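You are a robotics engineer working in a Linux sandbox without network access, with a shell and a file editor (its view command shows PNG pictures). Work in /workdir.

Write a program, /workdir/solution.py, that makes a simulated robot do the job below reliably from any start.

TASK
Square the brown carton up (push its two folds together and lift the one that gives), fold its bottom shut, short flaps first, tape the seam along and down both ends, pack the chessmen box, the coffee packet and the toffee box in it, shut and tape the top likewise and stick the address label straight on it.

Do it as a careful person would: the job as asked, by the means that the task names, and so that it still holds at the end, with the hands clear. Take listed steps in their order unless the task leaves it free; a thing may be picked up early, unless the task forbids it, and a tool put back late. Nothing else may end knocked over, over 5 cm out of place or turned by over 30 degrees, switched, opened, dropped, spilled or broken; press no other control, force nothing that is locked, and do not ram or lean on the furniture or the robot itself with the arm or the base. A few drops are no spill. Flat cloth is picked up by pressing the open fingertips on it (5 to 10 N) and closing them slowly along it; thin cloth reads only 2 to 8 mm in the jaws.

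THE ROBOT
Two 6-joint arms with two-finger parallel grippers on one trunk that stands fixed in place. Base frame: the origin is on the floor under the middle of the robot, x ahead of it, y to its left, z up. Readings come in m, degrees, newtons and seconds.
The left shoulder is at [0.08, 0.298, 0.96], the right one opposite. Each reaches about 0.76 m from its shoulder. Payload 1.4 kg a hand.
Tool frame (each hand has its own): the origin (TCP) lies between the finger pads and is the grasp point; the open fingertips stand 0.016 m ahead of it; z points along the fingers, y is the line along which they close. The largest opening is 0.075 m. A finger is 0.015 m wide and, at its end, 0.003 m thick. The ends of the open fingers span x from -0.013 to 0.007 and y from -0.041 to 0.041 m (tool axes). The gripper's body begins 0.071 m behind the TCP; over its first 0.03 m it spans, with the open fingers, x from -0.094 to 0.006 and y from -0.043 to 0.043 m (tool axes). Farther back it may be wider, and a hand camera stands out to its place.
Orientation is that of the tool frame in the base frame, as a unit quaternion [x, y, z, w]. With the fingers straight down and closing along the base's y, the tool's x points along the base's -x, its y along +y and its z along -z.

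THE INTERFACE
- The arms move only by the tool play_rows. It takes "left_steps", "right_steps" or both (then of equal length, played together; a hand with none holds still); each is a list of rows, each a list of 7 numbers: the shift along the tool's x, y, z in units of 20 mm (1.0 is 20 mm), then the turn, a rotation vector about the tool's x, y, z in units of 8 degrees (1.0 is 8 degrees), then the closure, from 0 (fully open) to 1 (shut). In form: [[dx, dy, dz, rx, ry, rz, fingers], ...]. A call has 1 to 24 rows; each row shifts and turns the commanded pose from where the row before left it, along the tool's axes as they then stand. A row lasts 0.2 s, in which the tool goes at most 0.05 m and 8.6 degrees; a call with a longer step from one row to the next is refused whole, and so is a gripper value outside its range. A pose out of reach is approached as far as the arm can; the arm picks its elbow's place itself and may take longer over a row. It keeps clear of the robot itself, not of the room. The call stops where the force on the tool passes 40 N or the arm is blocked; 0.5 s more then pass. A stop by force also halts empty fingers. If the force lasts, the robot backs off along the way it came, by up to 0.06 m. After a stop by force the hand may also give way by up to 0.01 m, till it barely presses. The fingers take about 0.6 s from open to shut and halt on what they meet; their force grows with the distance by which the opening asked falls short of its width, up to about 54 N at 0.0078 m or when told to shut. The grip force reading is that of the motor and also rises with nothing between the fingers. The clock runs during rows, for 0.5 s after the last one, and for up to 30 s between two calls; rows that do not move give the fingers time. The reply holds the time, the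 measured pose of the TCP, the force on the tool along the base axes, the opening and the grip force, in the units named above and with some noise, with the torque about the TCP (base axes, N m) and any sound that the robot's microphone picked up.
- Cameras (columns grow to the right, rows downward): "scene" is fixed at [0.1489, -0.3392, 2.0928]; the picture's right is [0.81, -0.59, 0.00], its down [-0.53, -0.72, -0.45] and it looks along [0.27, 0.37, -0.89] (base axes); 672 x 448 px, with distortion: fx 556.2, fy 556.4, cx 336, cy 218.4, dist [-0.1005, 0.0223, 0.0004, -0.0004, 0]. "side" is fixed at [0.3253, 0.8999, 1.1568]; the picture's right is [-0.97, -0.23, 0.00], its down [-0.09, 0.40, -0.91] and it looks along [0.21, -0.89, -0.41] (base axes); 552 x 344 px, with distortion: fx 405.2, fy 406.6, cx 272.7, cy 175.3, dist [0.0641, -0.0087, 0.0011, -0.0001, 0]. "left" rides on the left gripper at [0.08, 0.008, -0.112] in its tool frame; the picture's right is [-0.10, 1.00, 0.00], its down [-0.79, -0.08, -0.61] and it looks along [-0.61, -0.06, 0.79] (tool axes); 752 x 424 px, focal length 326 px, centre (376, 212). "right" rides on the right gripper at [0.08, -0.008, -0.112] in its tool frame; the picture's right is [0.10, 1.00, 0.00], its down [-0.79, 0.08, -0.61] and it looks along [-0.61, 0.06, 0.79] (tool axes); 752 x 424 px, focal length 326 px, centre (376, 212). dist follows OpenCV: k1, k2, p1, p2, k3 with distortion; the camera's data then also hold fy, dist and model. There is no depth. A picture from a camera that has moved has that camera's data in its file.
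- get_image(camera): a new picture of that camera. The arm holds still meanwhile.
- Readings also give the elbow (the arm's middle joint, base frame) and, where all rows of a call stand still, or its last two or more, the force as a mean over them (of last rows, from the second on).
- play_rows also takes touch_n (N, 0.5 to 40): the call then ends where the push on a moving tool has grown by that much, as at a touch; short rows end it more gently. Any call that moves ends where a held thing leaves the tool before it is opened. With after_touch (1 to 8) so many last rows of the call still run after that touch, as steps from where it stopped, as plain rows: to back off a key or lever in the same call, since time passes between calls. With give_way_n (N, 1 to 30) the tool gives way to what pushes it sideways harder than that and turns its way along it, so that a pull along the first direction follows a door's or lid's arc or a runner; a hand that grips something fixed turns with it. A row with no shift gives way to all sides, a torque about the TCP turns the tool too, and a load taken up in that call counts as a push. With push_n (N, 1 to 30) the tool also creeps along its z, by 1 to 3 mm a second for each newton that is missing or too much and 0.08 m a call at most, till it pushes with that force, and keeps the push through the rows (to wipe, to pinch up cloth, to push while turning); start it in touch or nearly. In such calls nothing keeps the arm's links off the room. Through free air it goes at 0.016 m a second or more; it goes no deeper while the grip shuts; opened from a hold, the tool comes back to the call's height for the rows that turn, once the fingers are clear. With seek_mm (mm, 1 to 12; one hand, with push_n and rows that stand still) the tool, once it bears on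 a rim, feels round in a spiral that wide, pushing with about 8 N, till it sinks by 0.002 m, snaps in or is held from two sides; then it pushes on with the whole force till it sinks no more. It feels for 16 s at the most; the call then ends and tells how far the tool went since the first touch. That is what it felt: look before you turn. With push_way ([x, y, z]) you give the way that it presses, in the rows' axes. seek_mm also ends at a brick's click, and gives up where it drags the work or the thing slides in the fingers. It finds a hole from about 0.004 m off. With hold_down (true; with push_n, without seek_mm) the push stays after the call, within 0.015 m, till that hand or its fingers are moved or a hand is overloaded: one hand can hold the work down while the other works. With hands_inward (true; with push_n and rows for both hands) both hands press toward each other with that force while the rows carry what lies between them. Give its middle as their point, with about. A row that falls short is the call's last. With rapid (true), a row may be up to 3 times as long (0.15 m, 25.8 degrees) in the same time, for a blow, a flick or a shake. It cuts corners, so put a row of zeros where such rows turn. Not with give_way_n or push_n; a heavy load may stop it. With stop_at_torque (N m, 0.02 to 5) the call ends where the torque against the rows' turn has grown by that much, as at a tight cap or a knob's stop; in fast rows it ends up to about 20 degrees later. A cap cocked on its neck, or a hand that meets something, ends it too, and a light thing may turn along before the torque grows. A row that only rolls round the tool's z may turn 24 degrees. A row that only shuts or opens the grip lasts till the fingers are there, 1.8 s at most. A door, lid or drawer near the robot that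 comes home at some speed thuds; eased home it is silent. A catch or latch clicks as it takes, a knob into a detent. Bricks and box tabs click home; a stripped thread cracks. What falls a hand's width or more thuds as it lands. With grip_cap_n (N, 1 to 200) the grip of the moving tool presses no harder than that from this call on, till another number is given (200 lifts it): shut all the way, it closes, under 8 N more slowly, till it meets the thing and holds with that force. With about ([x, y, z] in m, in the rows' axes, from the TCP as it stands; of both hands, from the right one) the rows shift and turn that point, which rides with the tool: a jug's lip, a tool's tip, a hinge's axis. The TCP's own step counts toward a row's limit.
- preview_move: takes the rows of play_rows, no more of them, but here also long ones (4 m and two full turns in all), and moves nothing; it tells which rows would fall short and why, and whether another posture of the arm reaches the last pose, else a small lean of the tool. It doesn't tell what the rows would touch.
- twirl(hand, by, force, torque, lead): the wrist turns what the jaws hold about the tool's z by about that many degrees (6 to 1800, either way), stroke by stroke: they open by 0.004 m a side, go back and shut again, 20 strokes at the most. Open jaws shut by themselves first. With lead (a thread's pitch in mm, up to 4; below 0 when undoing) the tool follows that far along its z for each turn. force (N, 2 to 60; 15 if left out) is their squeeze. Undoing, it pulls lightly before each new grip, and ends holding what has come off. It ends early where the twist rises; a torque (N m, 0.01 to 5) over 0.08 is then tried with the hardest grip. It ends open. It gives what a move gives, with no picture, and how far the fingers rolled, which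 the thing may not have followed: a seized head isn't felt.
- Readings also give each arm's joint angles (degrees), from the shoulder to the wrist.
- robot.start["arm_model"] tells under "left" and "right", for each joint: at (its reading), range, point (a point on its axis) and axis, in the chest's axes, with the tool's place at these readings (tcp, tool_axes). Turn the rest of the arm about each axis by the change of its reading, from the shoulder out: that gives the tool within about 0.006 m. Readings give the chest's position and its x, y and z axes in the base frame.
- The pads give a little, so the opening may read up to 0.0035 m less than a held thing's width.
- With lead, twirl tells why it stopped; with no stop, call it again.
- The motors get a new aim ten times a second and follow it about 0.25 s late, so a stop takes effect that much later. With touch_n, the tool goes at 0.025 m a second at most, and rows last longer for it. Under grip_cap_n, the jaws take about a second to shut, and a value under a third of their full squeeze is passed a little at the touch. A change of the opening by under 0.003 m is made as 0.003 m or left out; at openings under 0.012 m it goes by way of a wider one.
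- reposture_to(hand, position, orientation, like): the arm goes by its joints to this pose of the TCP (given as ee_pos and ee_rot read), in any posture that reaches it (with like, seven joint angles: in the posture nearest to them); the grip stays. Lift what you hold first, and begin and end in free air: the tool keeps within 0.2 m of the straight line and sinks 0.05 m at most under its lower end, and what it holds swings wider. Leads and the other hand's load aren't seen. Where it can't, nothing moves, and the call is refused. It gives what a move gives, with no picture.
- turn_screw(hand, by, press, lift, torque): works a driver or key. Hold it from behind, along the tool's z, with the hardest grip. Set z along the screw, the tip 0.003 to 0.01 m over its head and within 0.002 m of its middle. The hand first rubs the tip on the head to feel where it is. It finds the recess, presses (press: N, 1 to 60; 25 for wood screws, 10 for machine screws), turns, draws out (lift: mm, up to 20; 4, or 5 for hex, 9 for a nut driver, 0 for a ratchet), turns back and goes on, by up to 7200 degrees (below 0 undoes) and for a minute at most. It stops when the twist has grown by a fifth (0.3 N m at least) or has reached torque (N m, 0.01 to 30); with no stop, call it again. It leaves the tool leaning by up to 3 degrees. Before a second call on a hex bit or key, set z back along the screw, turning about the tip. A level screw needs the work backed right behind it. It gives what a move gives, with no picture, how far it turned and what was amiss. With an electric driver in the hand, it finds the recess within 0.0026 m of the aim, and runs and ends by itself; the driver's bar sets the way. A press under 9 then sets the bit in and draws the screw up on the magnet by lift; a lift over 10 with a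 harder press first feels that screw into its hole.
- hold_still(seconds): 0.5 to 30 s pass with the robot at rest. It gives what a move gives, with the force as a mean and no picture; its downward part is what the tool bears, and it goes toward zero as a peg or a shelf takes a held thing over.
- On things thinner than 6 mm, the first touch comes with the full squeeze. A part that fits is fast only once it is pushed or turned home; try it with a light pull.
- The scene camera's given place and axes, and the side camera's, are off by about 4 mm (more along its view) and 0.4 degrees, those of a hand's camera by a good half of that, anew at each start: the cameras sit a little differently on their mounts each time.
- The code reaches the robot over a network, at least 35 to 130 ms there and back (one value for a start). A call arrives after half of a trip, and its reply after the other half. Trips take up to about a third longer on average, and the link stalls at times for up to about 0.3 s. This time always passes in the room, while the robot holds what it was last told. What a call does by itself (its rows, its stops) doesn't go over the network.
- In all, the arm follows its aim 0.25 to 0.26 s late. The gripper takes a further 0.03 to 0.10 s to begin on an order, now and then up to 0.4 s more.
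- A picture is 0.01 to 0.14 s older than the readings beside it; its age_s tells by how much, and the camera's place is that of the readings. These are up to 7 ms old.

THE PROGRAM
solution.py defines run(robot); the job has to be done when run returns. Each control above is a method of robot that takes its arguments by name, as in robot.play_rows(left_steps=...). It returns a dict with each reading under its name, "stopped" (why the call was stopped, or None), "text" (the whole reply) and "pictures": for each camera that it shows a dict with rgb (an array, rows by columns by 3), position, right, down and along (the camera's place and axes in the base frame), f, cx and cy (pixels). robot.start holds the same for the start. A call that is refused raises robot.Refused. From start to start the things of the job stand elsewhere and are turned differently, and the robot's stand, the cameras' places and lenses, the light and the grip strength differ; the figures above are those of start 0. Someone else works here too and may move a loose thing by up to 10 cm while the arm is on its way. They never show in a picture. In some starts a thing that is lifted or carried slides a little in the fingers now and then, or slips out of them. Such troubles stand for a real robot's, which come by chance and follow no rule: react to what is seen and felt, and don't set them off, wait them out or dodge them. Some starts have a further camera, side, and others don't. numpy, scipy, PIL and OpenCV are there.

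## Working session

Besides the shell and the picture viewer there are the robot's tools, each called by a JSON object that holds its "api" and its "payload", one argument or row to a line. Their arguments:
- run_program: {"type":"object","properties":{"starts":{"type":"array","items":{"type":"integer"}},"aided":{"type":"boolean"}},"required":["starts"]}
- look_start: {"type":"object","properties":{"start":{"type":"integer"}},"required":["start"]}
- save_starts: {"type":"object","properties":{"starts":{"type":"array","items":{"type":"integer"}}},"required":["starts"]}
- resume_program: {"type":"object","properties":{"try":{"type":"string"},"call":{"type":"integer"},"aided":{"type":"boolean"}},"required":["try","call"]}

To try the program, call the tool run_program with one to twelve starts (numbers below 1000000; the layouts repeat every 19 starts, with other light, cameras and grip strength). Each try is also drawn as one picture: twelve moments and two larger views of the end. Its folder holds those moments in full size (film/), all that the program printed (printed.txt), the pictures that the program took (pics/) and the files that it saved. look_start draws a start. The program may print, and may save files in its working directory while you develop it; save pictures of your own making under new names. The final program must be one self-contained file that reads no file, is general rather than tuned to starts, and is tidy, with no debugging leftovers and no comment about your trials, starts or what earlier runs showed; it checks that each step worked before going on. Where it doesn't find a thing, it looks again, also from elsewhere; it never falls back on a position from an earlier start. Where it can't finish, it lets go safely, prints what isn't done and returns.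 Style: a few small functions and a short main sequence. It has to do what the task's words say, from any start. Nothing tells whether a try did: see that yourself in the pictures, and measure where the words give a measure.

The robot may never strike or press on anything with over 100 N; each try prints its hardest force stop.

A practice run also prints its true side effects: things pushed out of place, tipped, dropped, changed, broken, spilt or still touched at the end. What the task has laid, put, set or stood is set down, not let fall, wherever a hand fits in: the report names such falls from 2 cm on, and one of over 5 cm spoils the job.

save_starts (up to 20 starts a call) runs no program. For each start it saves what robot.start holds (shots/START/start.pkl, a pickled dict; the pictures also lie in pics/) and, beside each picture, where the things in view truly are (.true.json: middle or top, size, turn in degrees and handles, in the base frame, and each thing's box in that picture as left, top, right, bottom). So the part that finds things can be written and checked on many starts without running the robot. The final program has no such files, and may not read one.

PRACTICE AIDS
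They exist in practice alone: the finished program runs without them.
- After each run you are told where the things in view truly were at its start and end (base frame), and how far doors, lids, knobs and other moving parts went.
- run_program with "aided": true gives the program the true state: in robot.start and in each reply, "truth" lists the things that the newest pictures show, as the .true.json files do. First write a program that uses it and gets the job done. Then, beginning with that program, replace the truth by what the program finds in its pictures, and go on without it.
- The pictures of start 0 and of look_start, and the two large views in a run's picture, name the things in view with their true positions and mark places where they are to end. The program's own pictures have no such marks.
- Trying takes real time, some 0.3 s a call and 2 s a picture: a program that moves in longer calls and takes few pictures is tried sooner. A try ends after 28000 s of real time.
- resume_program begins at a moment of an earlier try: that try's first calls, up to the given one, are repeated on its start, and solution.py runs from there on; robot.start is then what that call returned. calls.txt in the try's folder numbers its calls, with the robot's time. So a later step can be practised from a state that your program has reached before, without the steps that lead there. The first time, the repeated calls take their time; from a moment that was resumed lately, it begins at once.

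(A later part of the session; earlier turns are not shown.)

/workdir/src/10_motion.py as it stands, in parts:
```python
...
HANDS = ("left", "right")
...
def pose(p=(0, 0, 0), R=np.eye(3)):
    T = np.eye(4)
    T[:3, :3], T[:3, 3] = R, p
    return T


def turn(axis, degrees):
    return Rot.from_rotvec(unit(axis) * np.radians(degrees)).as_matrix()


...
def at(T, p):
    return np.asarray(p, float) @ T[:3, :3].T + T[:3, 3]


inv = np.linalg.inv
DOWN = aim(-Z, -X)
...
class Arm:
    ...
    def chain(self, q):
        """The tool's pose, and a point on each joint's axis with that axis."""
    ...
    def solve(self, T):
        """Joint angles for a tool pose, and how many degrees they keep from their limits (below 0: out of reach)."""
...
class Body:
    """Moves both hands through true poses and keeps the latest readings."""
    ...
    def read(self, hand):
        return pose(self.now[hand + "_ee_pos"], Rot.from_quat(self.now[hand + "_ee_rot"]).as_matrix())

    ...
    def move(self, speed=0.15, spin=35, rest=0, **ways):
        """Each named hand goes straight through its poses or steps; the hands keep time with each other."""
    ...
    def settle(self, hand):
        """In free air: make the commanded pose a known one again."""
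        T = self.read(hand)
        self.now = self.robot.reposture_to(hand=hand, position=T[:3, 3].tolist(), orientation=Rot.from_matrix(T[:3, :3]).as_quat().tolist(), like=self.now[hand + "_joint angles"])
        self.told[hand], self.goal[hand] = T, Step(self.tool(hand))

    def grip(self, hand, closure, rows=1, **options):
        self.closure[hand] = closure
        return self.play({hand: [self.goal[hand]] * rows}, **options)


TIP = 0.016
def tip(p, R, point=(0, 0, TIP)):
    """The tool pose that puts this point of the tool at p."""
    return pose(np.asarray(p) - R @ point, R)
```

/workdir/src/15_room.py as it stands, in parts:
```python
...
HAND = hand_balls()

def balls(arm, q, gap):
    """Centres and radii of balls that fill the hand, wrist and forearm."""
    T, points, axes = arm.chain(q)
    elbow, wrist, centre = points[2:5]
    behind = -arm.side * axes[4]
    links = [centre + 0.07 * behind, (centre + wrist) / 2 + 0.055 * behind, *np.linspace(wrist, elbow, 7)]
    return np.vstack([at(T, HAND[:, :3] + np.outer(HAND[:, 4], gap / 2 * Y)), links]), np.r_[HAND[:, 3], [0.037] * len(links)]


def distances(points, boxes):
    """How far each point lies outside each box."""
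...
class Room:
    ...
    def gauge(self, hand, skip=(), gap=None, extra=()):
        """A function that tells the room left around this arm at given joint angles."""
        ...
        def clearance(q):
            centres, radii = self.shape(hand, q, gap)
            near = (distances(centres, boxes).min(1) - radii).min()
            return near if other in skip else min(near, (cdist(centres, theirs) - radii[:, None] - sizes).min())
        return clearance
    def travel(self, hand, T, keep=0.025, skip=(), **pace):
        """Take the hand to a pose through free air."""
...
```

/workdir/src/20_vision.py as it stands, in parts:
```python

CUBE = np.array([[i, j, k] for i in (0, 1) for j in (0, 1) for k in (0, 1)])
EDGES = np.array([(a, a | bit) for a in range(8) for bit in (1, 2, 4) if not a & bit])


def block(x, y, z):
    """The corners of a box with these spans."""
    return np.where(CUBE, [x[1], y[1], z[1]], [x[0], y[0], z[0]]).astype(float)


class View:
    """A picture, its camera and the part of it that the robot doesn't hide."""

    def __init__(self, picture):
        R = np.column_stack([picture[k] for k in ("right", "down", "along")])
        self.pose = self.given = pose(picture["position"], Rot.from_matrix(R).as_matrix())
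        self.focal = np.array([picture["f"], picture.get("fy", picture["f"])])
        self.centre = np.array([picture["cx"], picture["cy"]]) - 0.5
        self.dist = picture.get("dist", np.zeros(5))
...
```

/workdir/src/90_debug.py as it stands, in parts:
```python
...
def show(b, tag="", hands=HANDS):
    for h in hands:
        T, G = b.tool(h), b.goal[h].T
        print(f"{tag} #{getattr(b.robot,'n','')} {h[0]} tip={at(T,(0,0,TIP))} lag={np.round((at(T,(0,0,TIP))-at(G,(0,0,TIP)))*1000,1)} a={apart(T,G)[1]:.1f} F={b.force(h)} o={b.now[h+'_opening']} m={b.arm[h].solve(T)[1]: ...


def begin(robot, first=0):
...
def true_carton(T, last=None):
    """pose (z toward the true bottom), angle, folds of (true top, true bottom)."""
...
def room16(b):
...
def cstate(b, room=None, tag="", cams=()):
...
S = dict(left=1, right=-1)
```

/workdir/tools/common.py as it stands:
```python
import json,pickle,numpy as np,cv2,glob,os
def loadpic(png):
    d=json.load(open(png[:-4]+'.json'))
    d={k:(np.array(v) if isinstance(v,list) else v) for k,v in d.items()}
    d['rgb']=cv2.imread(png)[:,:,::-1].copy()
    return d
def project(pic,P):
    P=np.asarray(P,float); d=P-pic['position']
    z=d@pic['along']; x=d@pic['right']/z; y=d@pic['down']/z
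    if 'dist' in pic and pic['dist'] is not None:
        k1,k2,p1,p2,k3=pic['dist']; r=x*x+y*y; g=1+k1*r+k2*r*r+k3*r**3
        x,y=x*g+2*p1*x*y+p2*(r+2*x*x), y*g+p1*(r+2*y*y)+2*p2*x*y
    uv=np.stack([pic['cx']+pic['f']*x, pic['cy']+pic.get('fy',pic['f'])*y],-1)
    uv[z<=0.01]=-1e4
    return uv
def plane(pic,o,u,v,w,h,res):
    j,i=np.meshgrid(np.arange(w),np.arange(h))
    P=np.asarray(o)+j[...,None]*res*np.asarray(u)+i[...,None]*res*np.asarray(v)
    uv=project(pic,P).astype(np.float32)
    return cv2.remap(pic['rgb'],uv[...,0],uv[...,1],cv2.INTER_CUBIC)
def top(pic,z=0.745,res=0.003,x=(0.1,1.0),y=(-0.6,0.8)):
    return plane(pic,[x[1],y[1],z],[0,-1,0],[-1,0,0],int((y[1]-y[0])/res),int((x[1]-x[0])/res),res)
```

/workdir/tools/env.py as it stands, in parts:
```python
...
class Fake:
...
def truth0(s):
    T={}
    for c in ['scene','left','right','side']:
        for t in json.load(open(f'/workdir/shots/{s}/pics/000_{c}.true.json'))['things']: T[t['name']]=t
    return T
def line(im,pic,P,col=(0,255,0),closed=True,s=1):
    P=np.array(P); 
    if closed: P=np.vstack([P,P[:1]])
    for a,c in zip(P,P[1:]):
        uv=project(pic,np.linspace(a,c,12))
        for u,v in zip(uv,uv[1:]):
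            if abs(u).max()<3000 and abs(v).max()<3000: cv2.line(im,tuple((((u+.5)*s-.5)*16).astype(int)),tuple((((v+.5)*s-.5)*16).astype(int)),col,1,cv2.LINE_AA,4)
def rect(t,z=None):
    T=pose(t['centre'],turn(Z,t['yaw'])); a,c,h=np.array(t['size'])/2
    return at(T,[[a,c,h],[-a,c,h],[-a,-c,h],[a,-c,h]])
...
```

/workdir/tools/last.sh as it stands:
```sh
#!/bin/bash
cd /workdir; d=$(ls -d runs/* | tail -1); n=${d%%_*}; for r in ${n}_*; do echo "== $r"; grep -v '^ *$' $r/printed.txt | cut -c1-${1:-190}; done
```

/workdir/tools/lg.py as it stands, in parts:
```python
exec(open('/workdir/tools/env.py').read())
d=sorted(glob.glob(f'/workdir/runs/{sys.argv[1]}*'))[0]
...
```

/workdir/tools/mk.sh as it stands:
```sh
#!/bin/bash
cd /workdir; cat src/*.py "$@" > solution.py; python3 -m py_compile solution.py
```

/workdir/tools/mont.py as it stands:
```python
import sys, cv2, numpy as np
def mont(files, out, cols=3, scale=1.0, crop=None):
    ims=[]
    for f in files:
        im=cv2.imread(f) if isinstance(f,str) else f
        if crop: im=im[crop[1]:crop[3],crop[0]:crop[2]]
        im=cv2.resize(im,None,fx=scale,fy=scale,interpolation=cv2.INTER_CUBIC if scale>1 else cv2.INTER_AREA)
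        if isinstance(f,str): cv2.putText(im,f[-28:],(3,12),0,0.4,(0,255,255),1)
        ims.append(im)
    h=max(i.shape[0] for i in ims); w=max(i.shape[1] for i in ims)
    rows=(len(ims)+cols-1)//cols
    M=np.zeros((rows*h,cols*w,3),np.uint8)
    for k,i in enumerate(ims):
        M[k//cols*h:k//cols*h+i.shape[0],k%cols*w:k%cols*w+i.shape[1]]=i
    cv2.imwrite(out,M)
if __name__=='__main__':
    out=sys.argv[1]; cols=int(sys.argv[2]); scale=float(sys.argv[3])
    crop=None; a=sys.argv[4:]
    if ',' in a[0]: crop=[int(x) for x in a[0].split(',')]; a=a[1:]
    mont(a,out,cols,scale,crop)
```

{"api": "resume_program", "payload": {
  "try": "012_start16",
  "call": 28
}}

```text
start 16: the program ran to its end; ended at 61 s after 4 calls; force stops 0; side effects: none; picture: runs/024_start16/film.png
truly, at the start (base frame, m): brown carton middle [0.425, 0.19, 0.742], turned -90.0 degrees; chessmen box middle [0.528, -0.234, 0.761], turned 90.0 degrees; brown carton inside top [0.38, 0.19, 0.818], turned -90.0 degrees; coffee packet middle [0.655, -0.317, 0.76], turned -19.0 degrees; toffee box middle [0.601, 0.009, 0.757], turned 64.0 degrees; address label middle [0.355, -0.255, 0.815], turned -90.0 degrees; brown carton front bottom flap middle [0.336, 0.19, 0.742], turned to 0.0 degrees (shut 90.0, open 0.0); brown carton back bottom flap middle [0.336, 0.04, 0.751], turned to 0.0 degrees (shut 90.0, open 0.0); brown carton left bottom flap middle [0.34, 0.225, 0.748], turned to 0.0 degrees (shut 90.0, open 0.0); brown carton right bottom flap middle [0.34, 0.005, 0.744], turned to -0.0 degrees (shut 90.0, open 0.0); brown carton back wall middle [0.425, 0.04, 0.751], turned to 178.0 degrees (shut 90.0, open 0.0); brown carton left wall middle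 [0.425, 0.225, 0.748], turned to 2.0 degrees (shut 90.0, open 0.0); brown carton right wall middle [0.425, 0.005, 0.744], turned to 2.0 degrees (shut 90.0, open 0.0); brown carton front top flap middle [0.514, 0.19, 0.742], turned to 0.0 degrees (shut 90.0, open 0.0); brown carton back top flap middle [0.514, 0.04, 0.751], turned to 0.0 degrees (shut 90.0, open 0.0); brown carton left top flap middle [0.51, 0.225, 0.748], turned to 0.0 degrees (shut 90.0, open 0.0)
truly, at the end (base frame, m): brown carton middle [0.428, 0.031, 0.742], turned -90.0 degrees; chessmen box middle [0.528, -0.234, 0.761], turned 90.0 degrees; coffee packet middle [0.655, -0.317, 0.76], turned -19.0 degrees; toffee box middle [0.601, 0.009, 0.757], turned 64.0 degrees; address label middle [0.355, -0.255, 0.815], turned -90.0 degrees; red tape gun middle [0.504, 0.439, 0.769], turned 10.0 degrees; brown carton left bottom flap middle [0.343, 0.144, 0.819], turned to -0.0 degrees (shut 90.0, open 0.0); brown carton left wall middle [0.428, 0.144, 0.819], turned to 90.4 degrees (shut 90.0, open 0.0); brown carton left top flap middle [0.513, 0.143, 0.819], turned to 1.0 degrees (shut 90.0, open 0.0); brown carton back bottom flap middle [0.339, 0.032, 0.895], turned to 0.0 degrees (shut 90.0, open 0.0); brown carton back wall middle [0.428, 0.032, 0.895], turned to 89.6 degrees (shut 90.0, open 0.0); label feeder middle [0.381, -0.255, 0.777], turned -90.0 degrees; brown carton back top flap middle [0.517, 0.032, 0.895], turned to 0.0 degrees (shut 90.0, open 0.0); brown carton front bottom flap middle [0.339, 0.031, 0.742], turned to 0.0 degrees (shut 90.0, open 0.0); brown carton front top flap middle [0.517, 0.031, 0.742], turned to 0.0 degrees (shut 90.0, open 0.0)
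truly, parts that move: brown carton front bottom flap turns from 90 (shut) to 0 (open) degrees: 0 at the start, 0 to 0 on the way, 0 at the end; brown carton back bottom flap turns from 90 (shut) to 0 (open) degrees: 0 at the start, 0 to 0 on the way, 0 at the end; brown carton left bottom flap turns from 90 (shut) to 0 (open) degrees: 0 at the start, 0 to 0 on the way, -0 at the end; brown carton right bottom flap turns from 90 (shut) to 0 (open) degrees: -0 at the start, -0 to -0 on the way, -0 at the end; brown carton back wall turns from 90 (shut) to 0 (open) degrees: 178 at the start, 89.6 to 178 on the way, 89.6 at the end; brown carton left wall turns from 90 (shut) to 0 (open) degrees: 2 at the start, 2 to 90.4 on the way, 90.4 at the end; brown carton right wall turns from 90 (shut) to 0 (open) degrees: 2 at the start, 2 to 90.4 on the way, 90.4 at the end; brown carton front top flap turns from 90 (shut) to 0 (open) degrees: 0 at the start, 0 to 0 on the way, 0 at the end
```

```bash
cd /workdir; tools/last.sh 2500
```

```text
== runs/024_start16
{'stopped': None, 'text': "left hand would fall short: row 10, 11, 12, 13, 14, 15, 16, 17, 18, 19, 20, 21, 22, 23 (row 10: the arm would meet the robot's body; short by 0.009 m and 0.0 degrees; no clear posture reaches the last pose from here)", 'left hand would fall short': "row 10, 11, 12, 13, 14, 15, 16, 17, 18, 19, 20, 21, 22, 23 (row 10: the arm would meet the robot's body; short by 0.009 m and 0.0 degrees; no clear posture reaches the last pose from here)"}
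```

View /workdir/v/a.png

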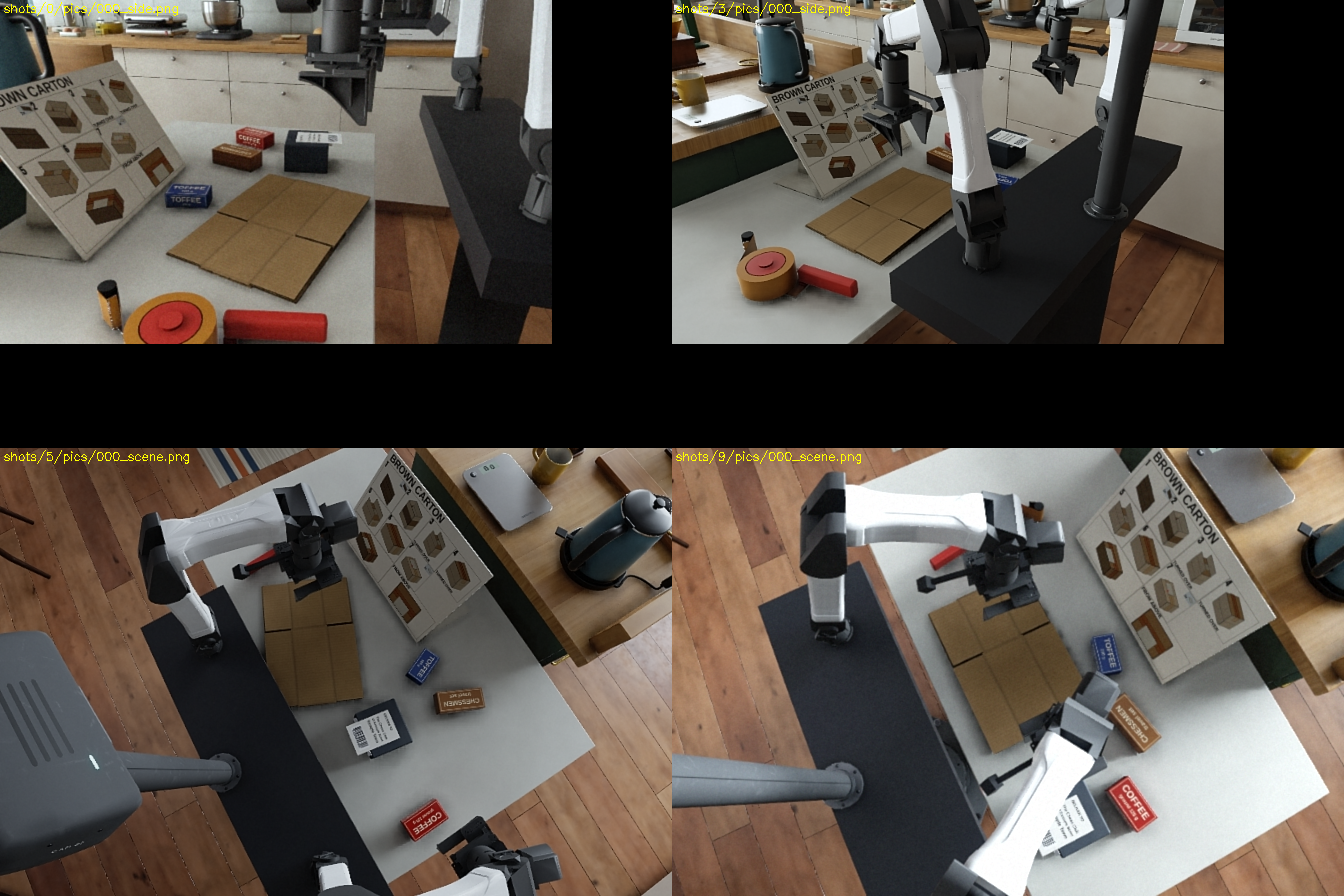

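```bash
cd /workdir; cat > exp/e7.py <<'EOF'
FIRST=28
def test(b,room):
    for h in HANDS: b.settle(h)
    room.travel('right',tip((0.3,-0.6,1.0),DOWN))
    h='left'; arm=b.arm[h]; arm.offset=arm.offset*0
    def rows(Ts):
        L=[b.told[h]]+Ts
        return [np.r_[D[:3,3]/0.02,Rot.from_matrix(D[:3,:3]).as_rotvec(degrees=True)/8,1].tolist() for D in (inv(a)@c for a,c in zip(L,L[1:]))]
    rng=np.random.default_rng(0); out=[]
    while len(out)<200:
        R=turn(Z,rng.uniform(-50,30))@turn(Y,-rng.uniform(-10,80))@turn(X,rng.uniform(-70,40))@DOWN@turn(Z,rng.uniform(-100,100))
        y,z=rng.uniform(-0.1,0.55),rng.uniform(0.74,1.05)
        Ts=[tip((x,y,z),R) for x in np.linspace(0.46,0.1,24)]
        if min(arm.solve(T)[1] for T in Ts[:10])<3: continue
        out.append((Ts,b.robot.preview_move(left_steps=rows(Ts))['text']))
    pickle.dump(out,open('prev.pkl','wb'))
EOF
tools/mk.sh exp/e7.py
```

```text
(no output)
```

{"api": "resume_program", "payload": {
  "try": "012_start16",
  "call": 28
}}

```text
start 16: the program ran to its end; ended at 78 s after 203 calls; force stops 0; side effects: none; picture: runs/025_start16/film.png
truly, at the start (base frame, m): brown carton middle [0.425, 0.19, 0.742], turned -90.0 degrees; chessmen box middle [0.528, -0.234, 0.761], turned 90.0 degrees; brown carton inside top [0.38, 0.19, 0.818], turned -90.0 degrees; coffee packet middle [0.655, -0.317, 0.76], turned -19.0 degrees; toffee box middle [0.601, 0.009, 0.757], turned 64.0 degrees; address label middle [0.355, -0.255, 0.815], turned -90.0 degrees; brown carton front bottom flap middle [0.336, 0.19, 0.742], turned to 0.0 degrees (shut 90.0, open 0.0); brown carton back bottom flap middle [0.336, 0.04, 0.751], turned to 0.0 degrees (shut 90.0, open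 0.0); brown carton left bottom flap middle [0.34, 0.225, 0.748], turned to 0.0 degrees (shut 90.0, open 0.0); brown carton right bottom flap middle [0.34, 0.005, 0.744], turned to -0.0 degrees (shut 90.0, open 0.0); brown carton back wall middle [0.425, 0.04, 0.751], turned to 178.0 degrees (shut 90.0, open 0.0); brown carton left wall middle [0.425, 0.225, 0.748], turned to 2.0 degrees (shut 90.0, open 0.0); brown carton right wall middle [0.425, 0.005, 0.744], turned to 2.0 degrees (shut 90.0, open 0.0); brown carton front top flap middle [0.514, 0.19, 0.742], turned to 0.0 degrees (shut 90.0, open 0.0); brown carton back top flap middle [0.514, 0.04, 0.751], turned to 0.0 degrees (shut 90.0, open 0.0); brown carton left top flap middle [0.51, 0.225, 0.748], turned to 0.0 degrees (shut 90.0, open 0.0)
truly, at the end (base frame, m): brown carton middle [0.428, 0.031, 0.742], turned -90.0 degrees; chessmen box middle [0.528, -0.234, 0.761], turned 90.0 degrees; coffee packet middle [0.655, -0.317, 0.76], turned -19.0 degrees; toffee box middle [0.601, 0.009, 0.757], turned 64.0 degrees; address label middle [0.355, -0.255, 0.815], turned -90.0 degrees; red tape gun middle [0.504, 0.439, 0.769], turned 10.0 degrees; brown carton left bottom flap middle [0.343, 0.144, 0.819], turned to -0.0 degrees (shut 90.0, open 0.0); brown carton left wall middle [0.428, 0.144, 0.819], turned to 90.4 degrees (shut 90.0, open 0.0); brown carton left top flap middle [0.513, 0.143, 0.819], turned to 1.0 degrees (shut 90.0, open 0.0); brown carton back bottom flap middle [0.339, 0.032, 0.895], turned to 0.0 degrees (shut 90.0, open 0.0); brown carton back wall middle [0.428, 0.032, 0.895], turned to 89.6 degrees (shut 90.0, open 0.0); brown carton back top flap middle [0.517, 0.032, 0.895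], turned to 0.0 degrees (shut 90.0, open 0.0); brown carton front bottom flap middle [0.339, 0.031, 0.742], turned to 0.0 degrees (shut 90.0, open 0.0); brown carton front top flap middle [0.517, 0.031, 0.742], turned to 0.0 degrees (shut 90.0, open 0.0); label feeder middle [0.381, -0.255, 0.777], turned -90.0 degrees
truly, parts that move: brown carton front bottom flap turns from 90 (shut) to 0 (open) degrees: 0 at the start, 0 to 0 on the way, 0 at the end; brown carton back bottom flap turns from 90 (shut) to 0 (open) degrees: 0 at the start, 0 to 0 on the way, 0 at the end; brown carton left bottom flap turns from 90 (shut) to 0 (open) degrees: 0 at the start, 0 to 0 on the way, -0 at the end; brown carton right bottom flap turns from 90 (shut) to 0 (open) degrees: -0 at the start, -0 to -0 on the way, -0 at the end; brown carton back wall turns from 90 (shut) to 0 (open) degrees: 178 at the start, 89.6 to 178 on the way, 89.6 at the end; brown carton left wall turns from 90 (shut) to 0 (open) degrees: 2 at the start, 2 to 90.4 on the way, 90.4 at the end; brown carton right wall turns from 90 (shut) to 0 (open) degrees: 2 at the start, 2 to 90.4 on the way, 90.4 at the end; brown carton front top flap turns from 90 (shut) to 0 (open) degrees: 0 at the start, 0 to 0 on the way, 0 at the end
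```

```bash
cd /workdir; cat > tools/bodyfit.py <<'EOF'
exec(open('/workdir/tools/env.py').read())
import collections
D=pickle.load(open(glob.glob('/workdir/runs/025*/prev.pkl')[0],'rb'))
b=Body(Fake(16)); arm=b.arm['left']
C=collections.Counter(); L=[]
for Ts,t in D:
    m=re.search(r"\(row (\d+): ([^;]*); short by ([\d.]+) m and ([\d.]+)",t)
    C[re.sub(r'[\d.]+','#',m.group(2)) if m else t[:50]]+=1
    if m and 'meet' in m.group(2) and int(m.group(1))>1:
        T=pose(float(m.group(3))*X)@Ts[int(m.group(1))-1]; L.append((arm.solve(T)[0],m.group(2),T))
print(C)
B=np.array([block((-0.12,0.12),(-0.45,0.45),(0.84,0.893)),block((-0.08,-0.02),(-0.03,0.03),(0.89,2))])
for q,why,T in L[:70]:
    c,r=balls(arm,q,0); d=distances(c,B)-r[:,None]; i,j=np.unravel_index(d.argmin(),d.shape)
    print(why[-12:],round(d.min(),3),i if i<len(HAND) else i-len(c),j,c[i].round(3),q.round())
EOF
python3 tools/bodyfit.py
```

```text
Counter({"the arm would meet the robot's body": 127, 'joint # at its end (# is at the shoulder)': 45, 'every row is in reach': 27, 'joint #, # at its end (# is at the shoulder)': 1})
robot's body 0.043 0 0 [0.131 0.222 0.95 ] [ 57. -21. 148.  80. 128. -21.]
robot's body 0.027 27 0 [0.171 0.383 0.835] [-24.  -4. 154.  35.  31. -80.]
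robot's body 0.039 16 0 [0.174 0.076 0.856] [ 56.  18. 137.  10.  75. -26.]
robot's body 0.005 -6 1 [ 0.022 -0.011  1.151] [ 97.  20.  99.  61. 146.  -2.]
robot's body 0.057 27 0 [0.128 0.255 0.973] [ 28. -76. 155.  23.  90.   3.]
robot's body 0.04 27 0 [0.183 0.394 0.83 ] [-48.  44. 127.  20.  35.  -7.]
robot's body -0.036 27 0 [0.078 0.058 0.881] [ 74.  32. 109.  56. 132.  55.]
robot's body 0.074 19 0 [0.195 0.365 0.941] [-44.   5. 139.  60.  37.   1.]
robot's body -0.036 27 0 [0.066 0.438 0.873] [-55.  -7. 157.  14.  71. -46.]
robot's body 0.016 21 0 [0.159 0.115 0.918] [ 65.   5. 164. -29. 117. -34.]
robot's body 0.009 27 0 [0.098 0.472 0.816] [-58.  27. 135.  55.  45. -94.]
robot's body 0.026 27 0 [0.17  0.115 0.864] [ 66.  -4. 158. -42. 127.   1.]
robot's body 0.001 22 0 [0.147 0.423 0.907] [-55.   9. 171. -22.  40.  32.]
robot's body 0.043 28 0 [ 0.164 -0.038  0.859] [ 50.   9. 144. -18.  35. -22.]
robot's body -0.031 27 0 [0.087 0.443 0.882] [-24.   9. 174. -38. 118. -58.]
robot's body 0.032 27 0 [0.154 0.254 0.937] [ 55.  13. 143.  32. 114. -15.]
robot's body 0.006 -7 0 [0.133 0.414 0.934] [-57.  31. 167. -71.  50.  -2.]
robot's body 0.043 27 0 [0.187 0.14  0.865] [ 12.  19. 162. -27.  75.  69.]
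robot's body 0.024 3 0 [0.143 0.331 0.924] [-15. -26. 155.  62.  65.  64.]
robot's body 0.012 19 0 [0.147 0.382 0.898] [-57. -25. 163.  25.  65.  30.]
robot's body 0.029 27 0 [0.173 0.266 0.864] [ 12. -11. 160.  -5.  48. -12.]
robot's body -0.012 27 1 [-0.008 -0.011  0.97 ] [ 91.  -6. 129.  10. 128.  58.]
robot's body 0.004 0 0 [0.139 0.071 0.89 ] [ 65.   0. 146.  21. 106. -55.]
robot's body 0.043 27 0 [ 0.183 -0.113  0.818] [ 63.  36. 130. -17. 125. 111.]
robot's body -0.045 27 0 [0.095 0.084 0.872] [ 90.  14. 136.  -9. 137.  -3.]
robot's body -0.018 27 0 [0.11  0.279 0.899] [ 49.  11. 153.  27. 156.  17.]
robot's body 0.045 30 0 [0.165 0.271 0.906] [ 19. -44. 144.  73. 107.  78.]
robot's body -0.021 27 0 [0.123 0.3   0.884] [ -7. -80. 170.  35.  29. -29.]
robot's body 0.021 27 0 [0.165 0.166 0.87 ] [ 40.  -3. 148.  10. 127.  37.]
robot's body 0.005 -7 0 [0.136 0.195 0.932] [ 54.  33. 169. -85. 116.  24.]
robot's body -0.02 27 0 [0.11  0.206 0.897] [ 40. -82. 169.  38. 136.  51.]
robot's body 0.038 27 0 [0.175 0.106 0.812] [ 64.  26. 137. -18. 127.   4.]
robot's body 0.038 27 0 [0.182 0.32  0.864] [-33.  39. 140.   5.  18.  10.]
robot's body 0.037 27 0 [0.176 0.138 0.815] [ 46.   7. 165. -51. 112.  21.]
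robot's body 0.088 27 0 [0.071 0.357 1.005] [-46. -32. 137.  70.  47. -40.]
robot's body 0.006 27 0 [0.054 0.165 0.923] [ 65. -11. 146.  31. 111.  39.]
robot's body 0.002 27 0 [0.094 0.391 0.919] [  4.  -9. 174. -10. 136. -42.]
robot's body -0.037 27 0 [0.104 0.388 0.88 ] [-32.  -9. 158.  16.  72. -31.]
robot's body 0.004 27 0 [0.148 0.092 0.878] [ 76.  32. 118.  20. 130.  -3.]
robot's body -0.017 27 0 [0.11  0.402 0.9  ] [-44.  23. 140.  29.  92. -17.]
robot's body -0.025 27 0 [0.076 0.156 0.892] [ 38.   0. 169. -34.  55.  47.]
robot's body -0.026 27 0 [0.101 0.385 0.891] [-63. -15. 156.  10.  69.  -8.]
robot's body -0.021 27 0 [0.067 0.424 0.896] [-46. -15. 155.  39.  62. -62.]
robot's body -0.001 -9 1 [0.016 0.013 1.119] [ 99. -15. 136.  25. 140.  60.]
robot's body 0.029 27 0 [0.172 0.131 0.828] [ 60.   8. 155. -36.  82.  -8.]
robot's body -0.027 27 0 [0.117 0.345 0.874] [ -4.  -8. 165.  -2. 122.  -9.]
robot's body -0.001 16 0 [0.134 0.447 0.893] [-63.   9. 140.  47.  66. -89.]
robot's body 0.045 21 0 [0.19  0.476 0.841] [-59.  46. 130.  53.  44.  44.]
robot's body 0.06 27 0 [0.184 0.322 0.786] [-10.  21. 159. -29. 128.  15.]
robot's body -0.02 27 0 [0.124 0.367 0.871] [ 17.  35. 168. -42. 148. -40.]
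robot's body 0.032 27 0 [0.172 0.441 0.818] [-63.  39. 128.  14.  10. -19.]
robot's body 0.017 -7 1 [0.034 0.008 1.141] [ 95.   7. 115.  41. 149.  -6.]
robot's body 0.027 27 0 [0.163 0.18  0.92 ] [ 66.  18. 132.  27. 112. -14.]
robot's body 0.012 -7 1 [ 0.029 -0.023  1.162] [ 96.  13. 104.  45. 166.  19.]
robot's body -0.025 27 0 [-0.044  0.098  0.892] [102. -15. 149.  24. 136.  80.]
robot's body 0.063 30 0 [0.158 0.269 0.945] [-34. -21. 136.  81.  65.   9.]
robot's body 0.027 -7 0 [0.181 0.143 0.914] [ 52.  39. 152. -73. 111.  68.]
robot's body 0.026 -4 1 [ 0.043 -0.036  1.137] [ 93.  46.  60.  86. 148.  45.]
robot's body 0.033 27 0 [0.177 0.349 0.846] [-11.  11. 146.  22.  42. -41.]
robot's body 0.054 27 0 [0.085 0.218 0.971] [ 78. -24. 138.  63. 160.  49.]
robot's body 0.003 22 0 [0.142 0.452 0.917] [-62.  12. 157.  19.  22.  20.]
robot's body 0.029 27 0 [0.143 0.296 0.941] [-38. -66. 163.  18.  63.  17.]
robot's body 0.074 27 0 [0.119 0.244 0.991] [ 38. -61. 147.  33. 122.  16.]
robot's body 0.084 27 0 [0.098 0.245 1.001] [  4. -57. 138.  80. 136.  66.]
robot's body 0.055 83 0 [0.151 0.322 0.951] [-21. -23. 144.  80.  63.  74.]
robot's body 0.044 22 0 [0.194 0.417 0.884] [-41.  22. 162. -15.  37. -56.]
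robot's body 0.088 27 0 [0.112 0.253 1.005] [ 31. -18. 137.  56. 114.  15.]
robot's body 0.03 46 0 [0.155 0.334 0.9  ] [-18. -32. 149.  61. 105.  57.]
robot's body 0.079 -1 1 [-0.098  0.145  1.066] [-44. -66. 138.  56.  56.   4.]
robot's body -0.01 27 0 [0.125 0.448 0.906] [-11.   8. 175. -30. 117. -72.]
```

```bash
cd /workdir; cat > tools/bodyfit.py <<'EOF'
exec(open('/workdir/tools/env.py').read())
D=pickle.load(open(glob.glob('/workdir/runs/025*/prev.pkl')[0],'rb'))
b=Body(Fake(16)); arm=b.arm['left']
L=[]
for Ts,t in D:
    m=re.search(r"\(row (\d+): ([^;]*); short by ([\d.]+) m and ([\d.]+)",t)
    if m and 'meet' in m.group(2) and int(m.group(1))>1:
        L.append([arm.solve(T)[0] for T in Ts[int(m.group(1))-2:int(m.group(1))]])
for xf,zt,zb in ((0.15,0.893,0.8),(0.16,0.9,0.8)):
  B=np.array([block((-0.12,xf),(-0.47,0.47),(zb,zt)),block((-0.08,0.0),(-0.04,0.04),(0.89,2)),block((0.02,0.12),(0.255,0.345),(0.89,1.0))])
  R=[]
  for qs in L:
    o=[]
    for q in qs:
        c,r=balls(arm,q,0); d=distances(c,B)-r[:,None]
        p=arm.chain(q)[1]; up=(cdist(c[:len(HAND)],np.linspace(p[1],p[2],8)).min(1)-r[:len(HAND)]-0.037).min()
        i,j=np.unravel_index(d.argmin(),d.shape)
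        o.append((min(d.min(),up),i if i<len(HAND) else i-len(c),j if d.min()<up else 3))
    R.append(o)
  R=np.array(R)
  for j in range(4):
    k=R[:,1,2]==j
    if k.any(): print(xf,j,k.sum(),'ok',np.percentile(R[k,0,0],[0,10,50,90]).round(3),'fail',np.percentile(R[k,1,0],[10,50,80,90,100]).round(3))
EOF
python3 tools/bodyfit.py; python3 - <<'EOF'
exec(open('/workdir/tools/env.py').read())
ims=[]
for s,c in ((0,'side'),(3,'side'),(5,'scene'),(9,'scene')):
    p=loadpic(f'/workdir/shots/{s}/pics/000_{c}.png'); im=p['rgb'][:,:,::-1].copy()
    for B in (block((-0.1,0.15),(-0.45,0.45),(0.833,0.893)),block((-0.08,0.0),(-0.04,0.04),(0.89,1.4))):
        for e in EDGES: line(im,p,B[e],closed=False)
    ims.append(im)
mont(ims,'/workdir/v/a.png',2,0.8)
EOF
```

```text
0.15 0 80 ok [-0.045 -0.036 -0.002  0.013] fail [-0.036 -0.015 -0.006 -0.003  0.014]
0.15 1 10 ok [-0.035 -0.031 -0.008  0.001] fail [-0.044 -0.022 -0.016 -0.015 -0.008]
0.15 2 28 ok [-0.035 -0.023 -0.01   0.004] fail [-0.03  -0.014 -0.009 -0.006  0.002]
0.15 3 9 ok [-0.011 -0.008 -0.001  0.008] fail [-0.023 -0.01  -0.004 -0.001  0.005]
0.16 0 91 ok [-0.052 -0.042 -0.012  0.001] fail [-0.043 -0.022 -0.014 -0.01   0.004]
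0.16 1 9 ok [-0.035 -0.026 -0.003  0.001] fail [-0.045 -0.018 -0.016 -0.014 -0.008]
0.16 2 18 ok [-0.035 -0.026 -0.011 -0.003] fail [-0.032 -0.017 -0.011 -0.009 -0.007]
0.16 3 9 ok [-0.011 -0.008 -0.001  0.008] fail [-0.023 -0.01  -0.004 -0.001  0.005]
```

View /workdir/v/a.png

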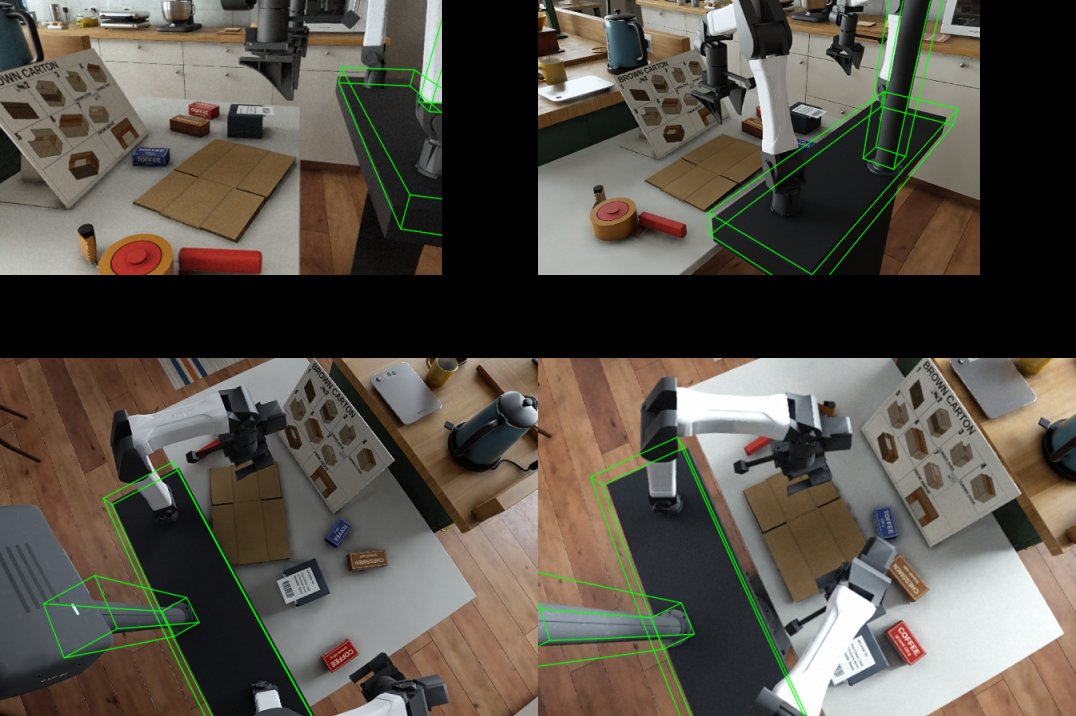

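```bash
cd /workdir; sed -i 's/((0.15,0.893,0.8),(0.16,0.9,0.8))/((0.16,0.875,0.79),(0.162,0.885,0.785))/' tools/bodyfit.py; python3 tools/bodyfit.py; python3 - <<'EOF'
exec(open('/workdir/tools/env.py').read())
ims=[]
res=0.004
for s in range(19):
    p=loadpic(f'/workdir/shots/{s}/pics/000_scene.png'); im=top(p,0.74,res,(0.08,0.98),(-0.5,0.75))[:,:,::-1].copy()
    uv=lambda P:np.round(np.column_stack([(0.75-P[:,1])/res,(0.98-P[:,0])/res])).astype(np.int32)
    T=truth0(s)
    for n,t in T.items():
        if n in('chessmen box','coffee packet','toffee box','label feeder','red tape gun'): cv2.polylines(im,[uv(rect(t))],True,(0,255,0),1)
    t=T['brown carton']; P=pose(t['centre'],turn(Z,t['yaw'])); cv2.polylines(im,[uv(at(P,[[-.11,-.125,0],[.26,-.125,0],[.26,.125,0],[-.11,.125,0]]))],True,(0,255,255),1)
    cv2.polylines(im,[uv(np.array([[0,.45],[.14,.45],[.14,-.45],[0,-.45]]))],False,(255,0,255),1)
    for x in (0.3,0.4,0.5,0.6,0.7):
        for y in (-0.3,0,0.3): cv2.circle(im,tuple(uv(np.array([[x,y]]))[0]),1,(255,0,0),-1)
    cv2.putText(im,str(s),(3,14),0,0.5,(255,255,255),2); ims.append(im)
mont(ims,'/workdir/v/layouts.png',5)
EOF
```

```text
0.16 0 80 ok [-0.028 -0.02  -0.005  0.005] fail [-0.027 -0.017 -0.01  -0.007  0.004]
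0.16 1 10 ok [-0.035 -0.025 -0.008  0.001] fail [-0.044 -0.022 -0.016 -0.015 -0.008]
0.16 2 27 ok [-0.035 -0.024 -0.011  0.001] fail [-0.031 -0.017 -0.011 -0.01  -0.007]
0.16 3 10 ok [-0.013 -0.011 -0.003  0.008] fail [-0.023 -0.01  -0.005 -0.002  0.005]
0.162 0 86 ok [-0.038 -0.028 -0.009  0.001] fail [-0.03  -0.02  -0.014 -0.012  0.002]
0.162 1 10 ok [-0.035 -0.025 -0.008  0.001] fail [-0.044 -0.022 -0.016 -0.015 -0.008]
0.162 2 22 ok [-0.035 -0.025 -0.011 -0.002] fail [-0.032 -0.017 -0.011 -0.011 -0.007]
0.162 3 9 ok [-0.011 -0.008 -0.001  0.008] fail [-0.023 -0.01  -0.004 -0.001  0.005]Traceback (most recent call last):
  File "<stdin>", line 10, in <module>
KeyError: 'brown carton'
```

View /workdir/v/layouts.png

```text
The path /workdir/v/layouts.png does not exist. Please provide a valid path.
```

```bash
cd /workdir; cat >> tools/env.py <<'EOF'
def flat0(s):
    T=truth0(s)
    return true_carton(T)[0]
EOF
python3 - <<'EOF'
exec(open('/workdir/tools/env.py').read())
ims=[]
res=0.004
for s in range(19):
    p=loadpic(f'/workdir/shots/{s}/pics/000_scene.png'); im=top(p,0.74,res,(0.08,0.98),(-0.5,0.75))[:,:,::-1].copy()
    uv=lambda P:np.round(np.column_stack([(0.75-P[:,1])/res,(0.98-P[:,0])/res])).astype(np.int32)
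    T=truth0(s)
    for n,t in T.items():
        if n in('chessmen box','coffee packet','toffee box','label feeder','red tape gun'): cv2.polylines(im,[uv(rect(t))],True,(0,255,0),1)
    P=flat0(s); cv2.polylines(im,[uv(at(P,[[-.185,0,-.125],[.185,0,-.125],[.185,0,.125],[-.185,0,.125]]))],True,(0,255,255),1)
    cv2.polylines(im,[uv(np.array([[0,.45],[.14,.45],[.14,-.45],[0,-.45]]))],False,(255,0,255),1)
    for x in (0.3,0.4,0.5,0.6,0.7):
        for y in (-0.3,0,0.3): cv2.circle(im,tuple(uv(np.array([[x,y]]))[0]),1,(255,0,0),-1)
    cv2.putText(im,str(s),(3,14),0,0.5,(255,255,255),2); ims.append(im)
mont(ims,'/workdir/v/layouts.png',5)
EOF
```

```text
(no output)
```

View /workdir/v/layouts.png

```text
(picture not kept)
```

```bash
cd /workdir; ls v; python3 - <<'EOF'
import re
p='/workdir/src/15_room.py'; s=open(p).read()
s=s.replace('''def balls(arm, q, gap):''','''CUBE = np.array([[i, j, k] for i in (0, 1) for j in (0, 1) for k in (0, 1)])
EDGES = np.array([(a, a | bit) for a in range(8) for bit in (1, 2, 4) if not a & bit])


def block(x, y, z):
    """The corners of a box with these spans."""
    return np.where(CUBE, [x[1], y[1], z[1]], [x[0], y[0], z[0]]).astype(float)


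TRUNK = np.array([block((-0.12, 0.16), (-0.47, 0.47), (0.79, 0.877)), block((-0.08, 0), (-0.04, 0.04), (0.87, 2))]
                 + [block((0.02, 0.12), (y - 0.045, y + 0.045), (0.87, 1)) for y in (-0.3, 0.3)])


def balls(arm, q, gap):''')
s=s.replace('''            near = (distances(centres, boxes).min(1) - radii).min()
''','''            upper = np.linspace(*self.body.arm[hand].chain(q)[1][1:3], 7)
            own = min((distances(centres, TRUNK).min(1) - radii).min(), (cdist(centres[:28], upper).min(1) - radii[:28]).min() - 0.042)
            near = min((distances(centres, boxes).min(1) - radii).min(), 4 * own)
''')
open(p,'w').write(s)
p='/workdir/src/20_vision.py'; s=open(p).read()
s='\n\n'+s[s.index('class View'):]
open(p,'w').write(s)
EOF
python3 - <<'EOF'
exec(open('/workdir/tools/env.py').read())
b=begin(Fake(16)); room=room16(b); room.things={'table':room.things['table']}
for h in HANDS:
  g=room.gauge(h,skip=HANDS,gap=0.02)
  for roll in (90,-90):
    print(h,roll)
    for y in (0.0,0.08,0.16):
      out=[]
      for x,z in ((0.24,0.91),(0.3,0.91),(0.38,0.91),(0.36,0.98),(0.42,0.97),(0.48,0.97),(0.54,0.97)):
        ok=[]
        for f in range(-60,110,2):
            q,m=b.arm[h].solve(tip((x,y,z),turn(Y,-f)@DOWN@turn(Z,roll)))
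            if m>4 and g(q)>0.005: ok.append(f)
        out.append(f'{ok[0]}..{ok[-1]}' if ok else '-')
      print('  ',y,out)
EOF
```

```text
a.png
b.png
cal.pkl
layouts.png
out.txt
left 90
   0.0 ['-18..80', '-8..88', '2..88', '12..92', '16..94', '24..96', '36..100']
   0.08 ['-24..80', '-16..86', '-8..86', '4..90', '8..92', '14..94', '22..96']
   0.16 ['-26..44', '-20..84', '-12..82', '0..88', '2..88', '8..90', '14..94']
left -90
   0.0 ['-', '86..86', '78..86', '80..90', '74..90', '68..94', '60..96']
   0.08 ['-', '-', '70..82', '74..88', '64..88', '50..90', '14..94']
   0.16 ['-26..-16', '-22..0', '-14..68', '-2..76', '0..86', '4..88', '12..92']
right 90
   0.0 ['-', '86..86', '78..84', '80..90', '74..90', '66..92', '60..96']
   0.08 ['-', '86..88', '82..88', '82..92', '78..94', '74..96', '68..100']
   0.16 ['-', '-', '84..88', '84..94', '80..96', '78..100', '74..106']
right -90
   0.0 ['-18..80', '-10..88', '0..88', '12..92', '16..94', '24..96', '36..100']
   0.08 ['-2..80', '6..84', '18..88', '28..94', '34..96', '42..100', '52..106']
   0.16 ['38..48', '40..60', '48..88', '58..96', '60..98', '66..102', '76..106']
```

```bash
cd /workdir; cat > exp/st.py <<'EOF'
def stand16(b,room,target=(0.40,0.08),h='left'):
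    P=cstate(b,room); a=np.radians(b.last[1])
    hinge=at(P,(0.075*np.cos(a),0.075*np.sin(a)+0.00175,0.0507)); yaw=np.degrees(np.arctan2(P[1,0],P[0,0]))+90
    def H(hinge,f,yaw=0,r=0.04): return tip(hinge,turn(Z,yaw)@turn(Y,-f)@DOWN@turn(Z,90*S[h]),(0,0,TIP+r))
    b.closure[h]=0.5
    room.travel(h,H(hinge,85,yaw,0.085)@turn4(X,0))
    b.move(left=H(hinge,82,yaw),speed=0.05); cstate(b,room,'in')
    b.grip(h,1,5,grip_cap_n=30); show(b,'shut',[h]); cstate(b,room)
    def Q(t,lift=0): return np.array([target[0]-0.0785,target[1],0.74+lift])+turn(Y,t)@[-0.1764,0,0.15525]
    way=[H(hinge+0.05*Z,70,yaw),H((0.4,target[1],0.99),30),H(Q(62,0.01),10),H(Q(62),10),H(Q(70),10),H(Q(80),10),H(Q(90),10)]
    print([round(b.arm[h].solve(T)[1]) for T in way])
    for T in way: b.move(left=T,speed=0.1); cstate(b,room)
    b.grip(h,0.6,3); b.move(left=H(Q(90),10,0,0.09)@turn4(X,0))
    return cstate(b,room,'',('side',))
def turn4(a,d): return pose(R=turn(a,d))
EOF
cat > exp/e6.py <<'EOF'
FIRST=28
def test(b,room):
    for h in HANDS: b.settle(h)
    cstate(b,room); room.travel('right',tip((0.3,-0.3,0.95),DOWN))
    stand16(b,room)
EOF
tools/mk.sh exp/st.py exp/e6.py
```

```text
(no output)
```

{"api": "resume_program", "payload": {
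  "try": "012_start16",
  "call": 28,
  "aided": true
}}

```text
start 16: the program ran to its end; ended at 87 s after 17 calls; force stops 0; side effects: parcel back bottom is still touched; picture: runs/026_start16/film.png
truly, at the start (base frame, m): brown carton middle [0.425, 0.19, 0.742], turned -90.0 degrees; chessmen box middle [0.528, -0.234, 0.761], turned 90.0 degrees; brown carton inside top [0.38, 0.19, 0.818], turned -90.0 degrees; coffee packet middle [0.655, -0.317, 0.76], turned -19.0 degrees; toffee box middle [0.601, 0.009, 0.757], turned 64.0 degrees; address label middle [0.355, -0.255, 0.815], turned -90.0 degrees; brown carton front bottom flap middle [0.336, 0.19, 0.742], turned to 0.0 degrees (shut 90.0, open 0.0); brown carton back bottom flap middle [0.336, 0.04, 0.751], turned to 0.0 degrees (shut 90.0, open 0.0); brown carton left bottom flap middle [0.34, 0.225, 0.748], turned to 0.0 degrees (shut 90.0, open 0.0); brown carton right bottom flap middle [0.34, 0.005, 0.744], turned to -0.0 degrees (shut 90.0, open 0.0); brown carton back wall middle [0.425, 0.04, 0.751], turned to 178.0 degrees (shut 90.0, open 0.0); brown carton left wall middle [0.425, 0.225, 0.748], turned to 2.0 degrees (shut 90.0, open 0.0); brown carton right wall middle [0.425, 0.005, 0.744], turned to 2.0 degrees (shut 90.0, open 0.0); brown carton front top flap middle [0.514, 0.19, 0.742], turned to 0.0 degrees (shut 90.0, open 0.0); brown carton back top flap middle [0.514, 0.04, 0.751], turned to 0.0 degrees (shut 90.0, open 0.0); brown carton left top flap middle [0.51, 0.225, 0.748], turned to 0.0 degrees (shut 90.0, open 0.0)
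truly, at the end (base frame, m): brown carton middle [0.339, 0.079, 0.867], turned -94.0 degrees; chessmen box middle [0.528, -0.234, 0.761], turned 90.0 degrees; brown carton inside top [0.415, 0.074, 0.911], turned -94.0 degrees; coffee packet middle [0.655, -0.317, 0.76], turned -19.0 degrees; toffee box middle [0.601, 0.009, 0.757], turned 64.0 degrees; address label middle [0.355, -0.255, 0.815], turned -90.0 degrees; brown carton back bottom flap middle [0.492, 0.061, 0.955], turned to -0.0 degrees (shut 90.0, open 0.0); brown carton back wall middle [0.491, 0.061, 0.866], turned to 93.0 degrees (shut 90.0, open 0.0); brown carton right bottom flap middle [0.408, -0.042, 0.951], turned to -0.0 degrees (shut 90.0, open 0.0); brown carton left bottom flap middle [0.423, 0.181, 0.951], turned to -0.0 degrees (shut 90.0, open 0.0); brown carton front bottom flap middle [0.339, 0.079, 0.955], turned to 0.0 degrees (shut 90.0, open 0.0); brown carton right wall middle [0.408, -0.042, 0.867], turned to 87.0 degrees (shut 90.0, open 0.0); brown carton left wall middle [0.423, 0.181, 0.867], turned to 87.0 degrees (shut 90.0, open 0.0); label feeder middle [0.381, -0.255, 0.777], turned -90.0 degrees; brown carton back top flap middle [0.491, 0.061, 0.778], turned to 1.1 degrees (shut 90.0, open 0.0); brown carton right top flap middle [0.408, -0.042, 0.782], turned to 0.0 degrees (shut 90.0, open 0.0)
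truly, parts that move: brown carton front bottom flap turns from 90 (shut) to 0 (open) degrees: 0 at the start, 0 to 0 on the way, 0 at the end; brown carton back bottom flap turns from 90 (shut) to 0 (open) degrees: 0 at the start, -4.2 to 8.9 on the way, -0 at the end; brown carton left bottom flap turns from 90 (shut) to 0 (open) degrees: 0 at the start, 0 to 0 on the way, -0 at the end; brown carton right bottom flap turns from 90 (shut) to 0 (open) degrees: -0 at the start, -0 to -0 on the way, -0 at the end; brown carton back wall turns from 90 (shut) to 0 (open) degrees: 178 at the start, 89.6 to 178 on the way, 93 at the end; brown carton left wall turns from 90 (shut) to 0 (open) degrees: 2 at the start, 2 to 90.4 on the way, 87 at the end; brown carton right wall turns from 90 (shut) to 0 (open) degrees: 2 at the start, 2 to 90.4 on the way, 87 at the end; brown carton front top flap turns from 90 (shut) to 0 (open) degrees: 0 at the start, 0 to 0 on the way, 0 at the end
```

```bash
cd /workdir; tools/last.sh
```

```text
== runs/026_start16
 #30 c=[0.428 0.032 0.819] yaw=-90 z=[-1.  0.  0.] a=90 top=[0. 0. 0. 1.] bot=[ 0. -0.  0. -0.]
 #31 c=[0.428 0.032 0.819] yaw=-90 z=[-1.  0.  0.] a=90 top=[0. 0. 0. 1.] bot=[ 0. -0.  0. -0.]
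   travel left lacks 0.005
in #34 c=[0.428 0.032 0.819] yaw=-90 z=[-1.  0.  0.] a=90 top=[0. 0. 0. 1.] bot=[ 0. -0.  0. -0.]
shut #35 l tip=[0.3381 0.0312 0.9019] lag=[ 0.4 -1.1  0.9] a=0.8 F=[-0.2  0.3 -0.7] o=0.0029 m=14
 #35 c=[0.427 0.032 0.82 ] yaw=-90 z=[-1.    0.    0.03] a=90 top=[0. 0. 0. 1.] bot=[ 0. -0. -4. -0.]
[22, 24, 2, 5, 4, 5, 5]
 #36 c=[0.4   0.032 0.854] yaw=-90 z=[-0.95  0.    0.32] a=89 top=[0. 0. 0. 1.] bot=[ 0. -0. -1. -0.]
 #37 c=[0.358 0.082 0.903] yaw=-90 z=[-0.53 -0.01  0.85] a=89 top=[0. 0. 0. 1.] bot=[ 0. -0. -2. -0.]
 #38 c=[0.309 0.082 0.91 ] yaw=-90 z=[-0.22 -0.02  0.98] a=89 top=[0. 0. 0. 1.] bot=[ 0. -0. -2. -0.]
 #39 c=[0.308 0.082 0.899] yaw=-90 z=[-0.21 -0.02  0.98] a=89 top=[0. 0. 0. 1.] bot=[ 0. -0. -2. -0.]
 #40 c=[0.34  0.082 0.89 ] yaw=-90 z=[-0.22 -0.02  0.98] a=89 top=[0. 0. 0. 1.] bot=[ 0. -0. -2. -0.]
 #41 c=[0.369 0.08  0.878] yaw=-90 z=[-0.14 -0.02  0.99] a=89 top=[0. 0. 0. 1.] bot=[ 0. -0.  2. -0.]
 #42 c=[0.391 0.08  0.867] yaw=-90 z=[ 0. -0.  1.] a=88 top=[0. 0. 2. 1.] bot=[ 0. -0.  9. -0.]
 #45 c=[0.415 0.07  0.867] yaw=-94 z=[ 0. -0.  1.] a=87 top=[0. 0. 1. 1.] bot=[ 0. -0. -0. -0.]
```

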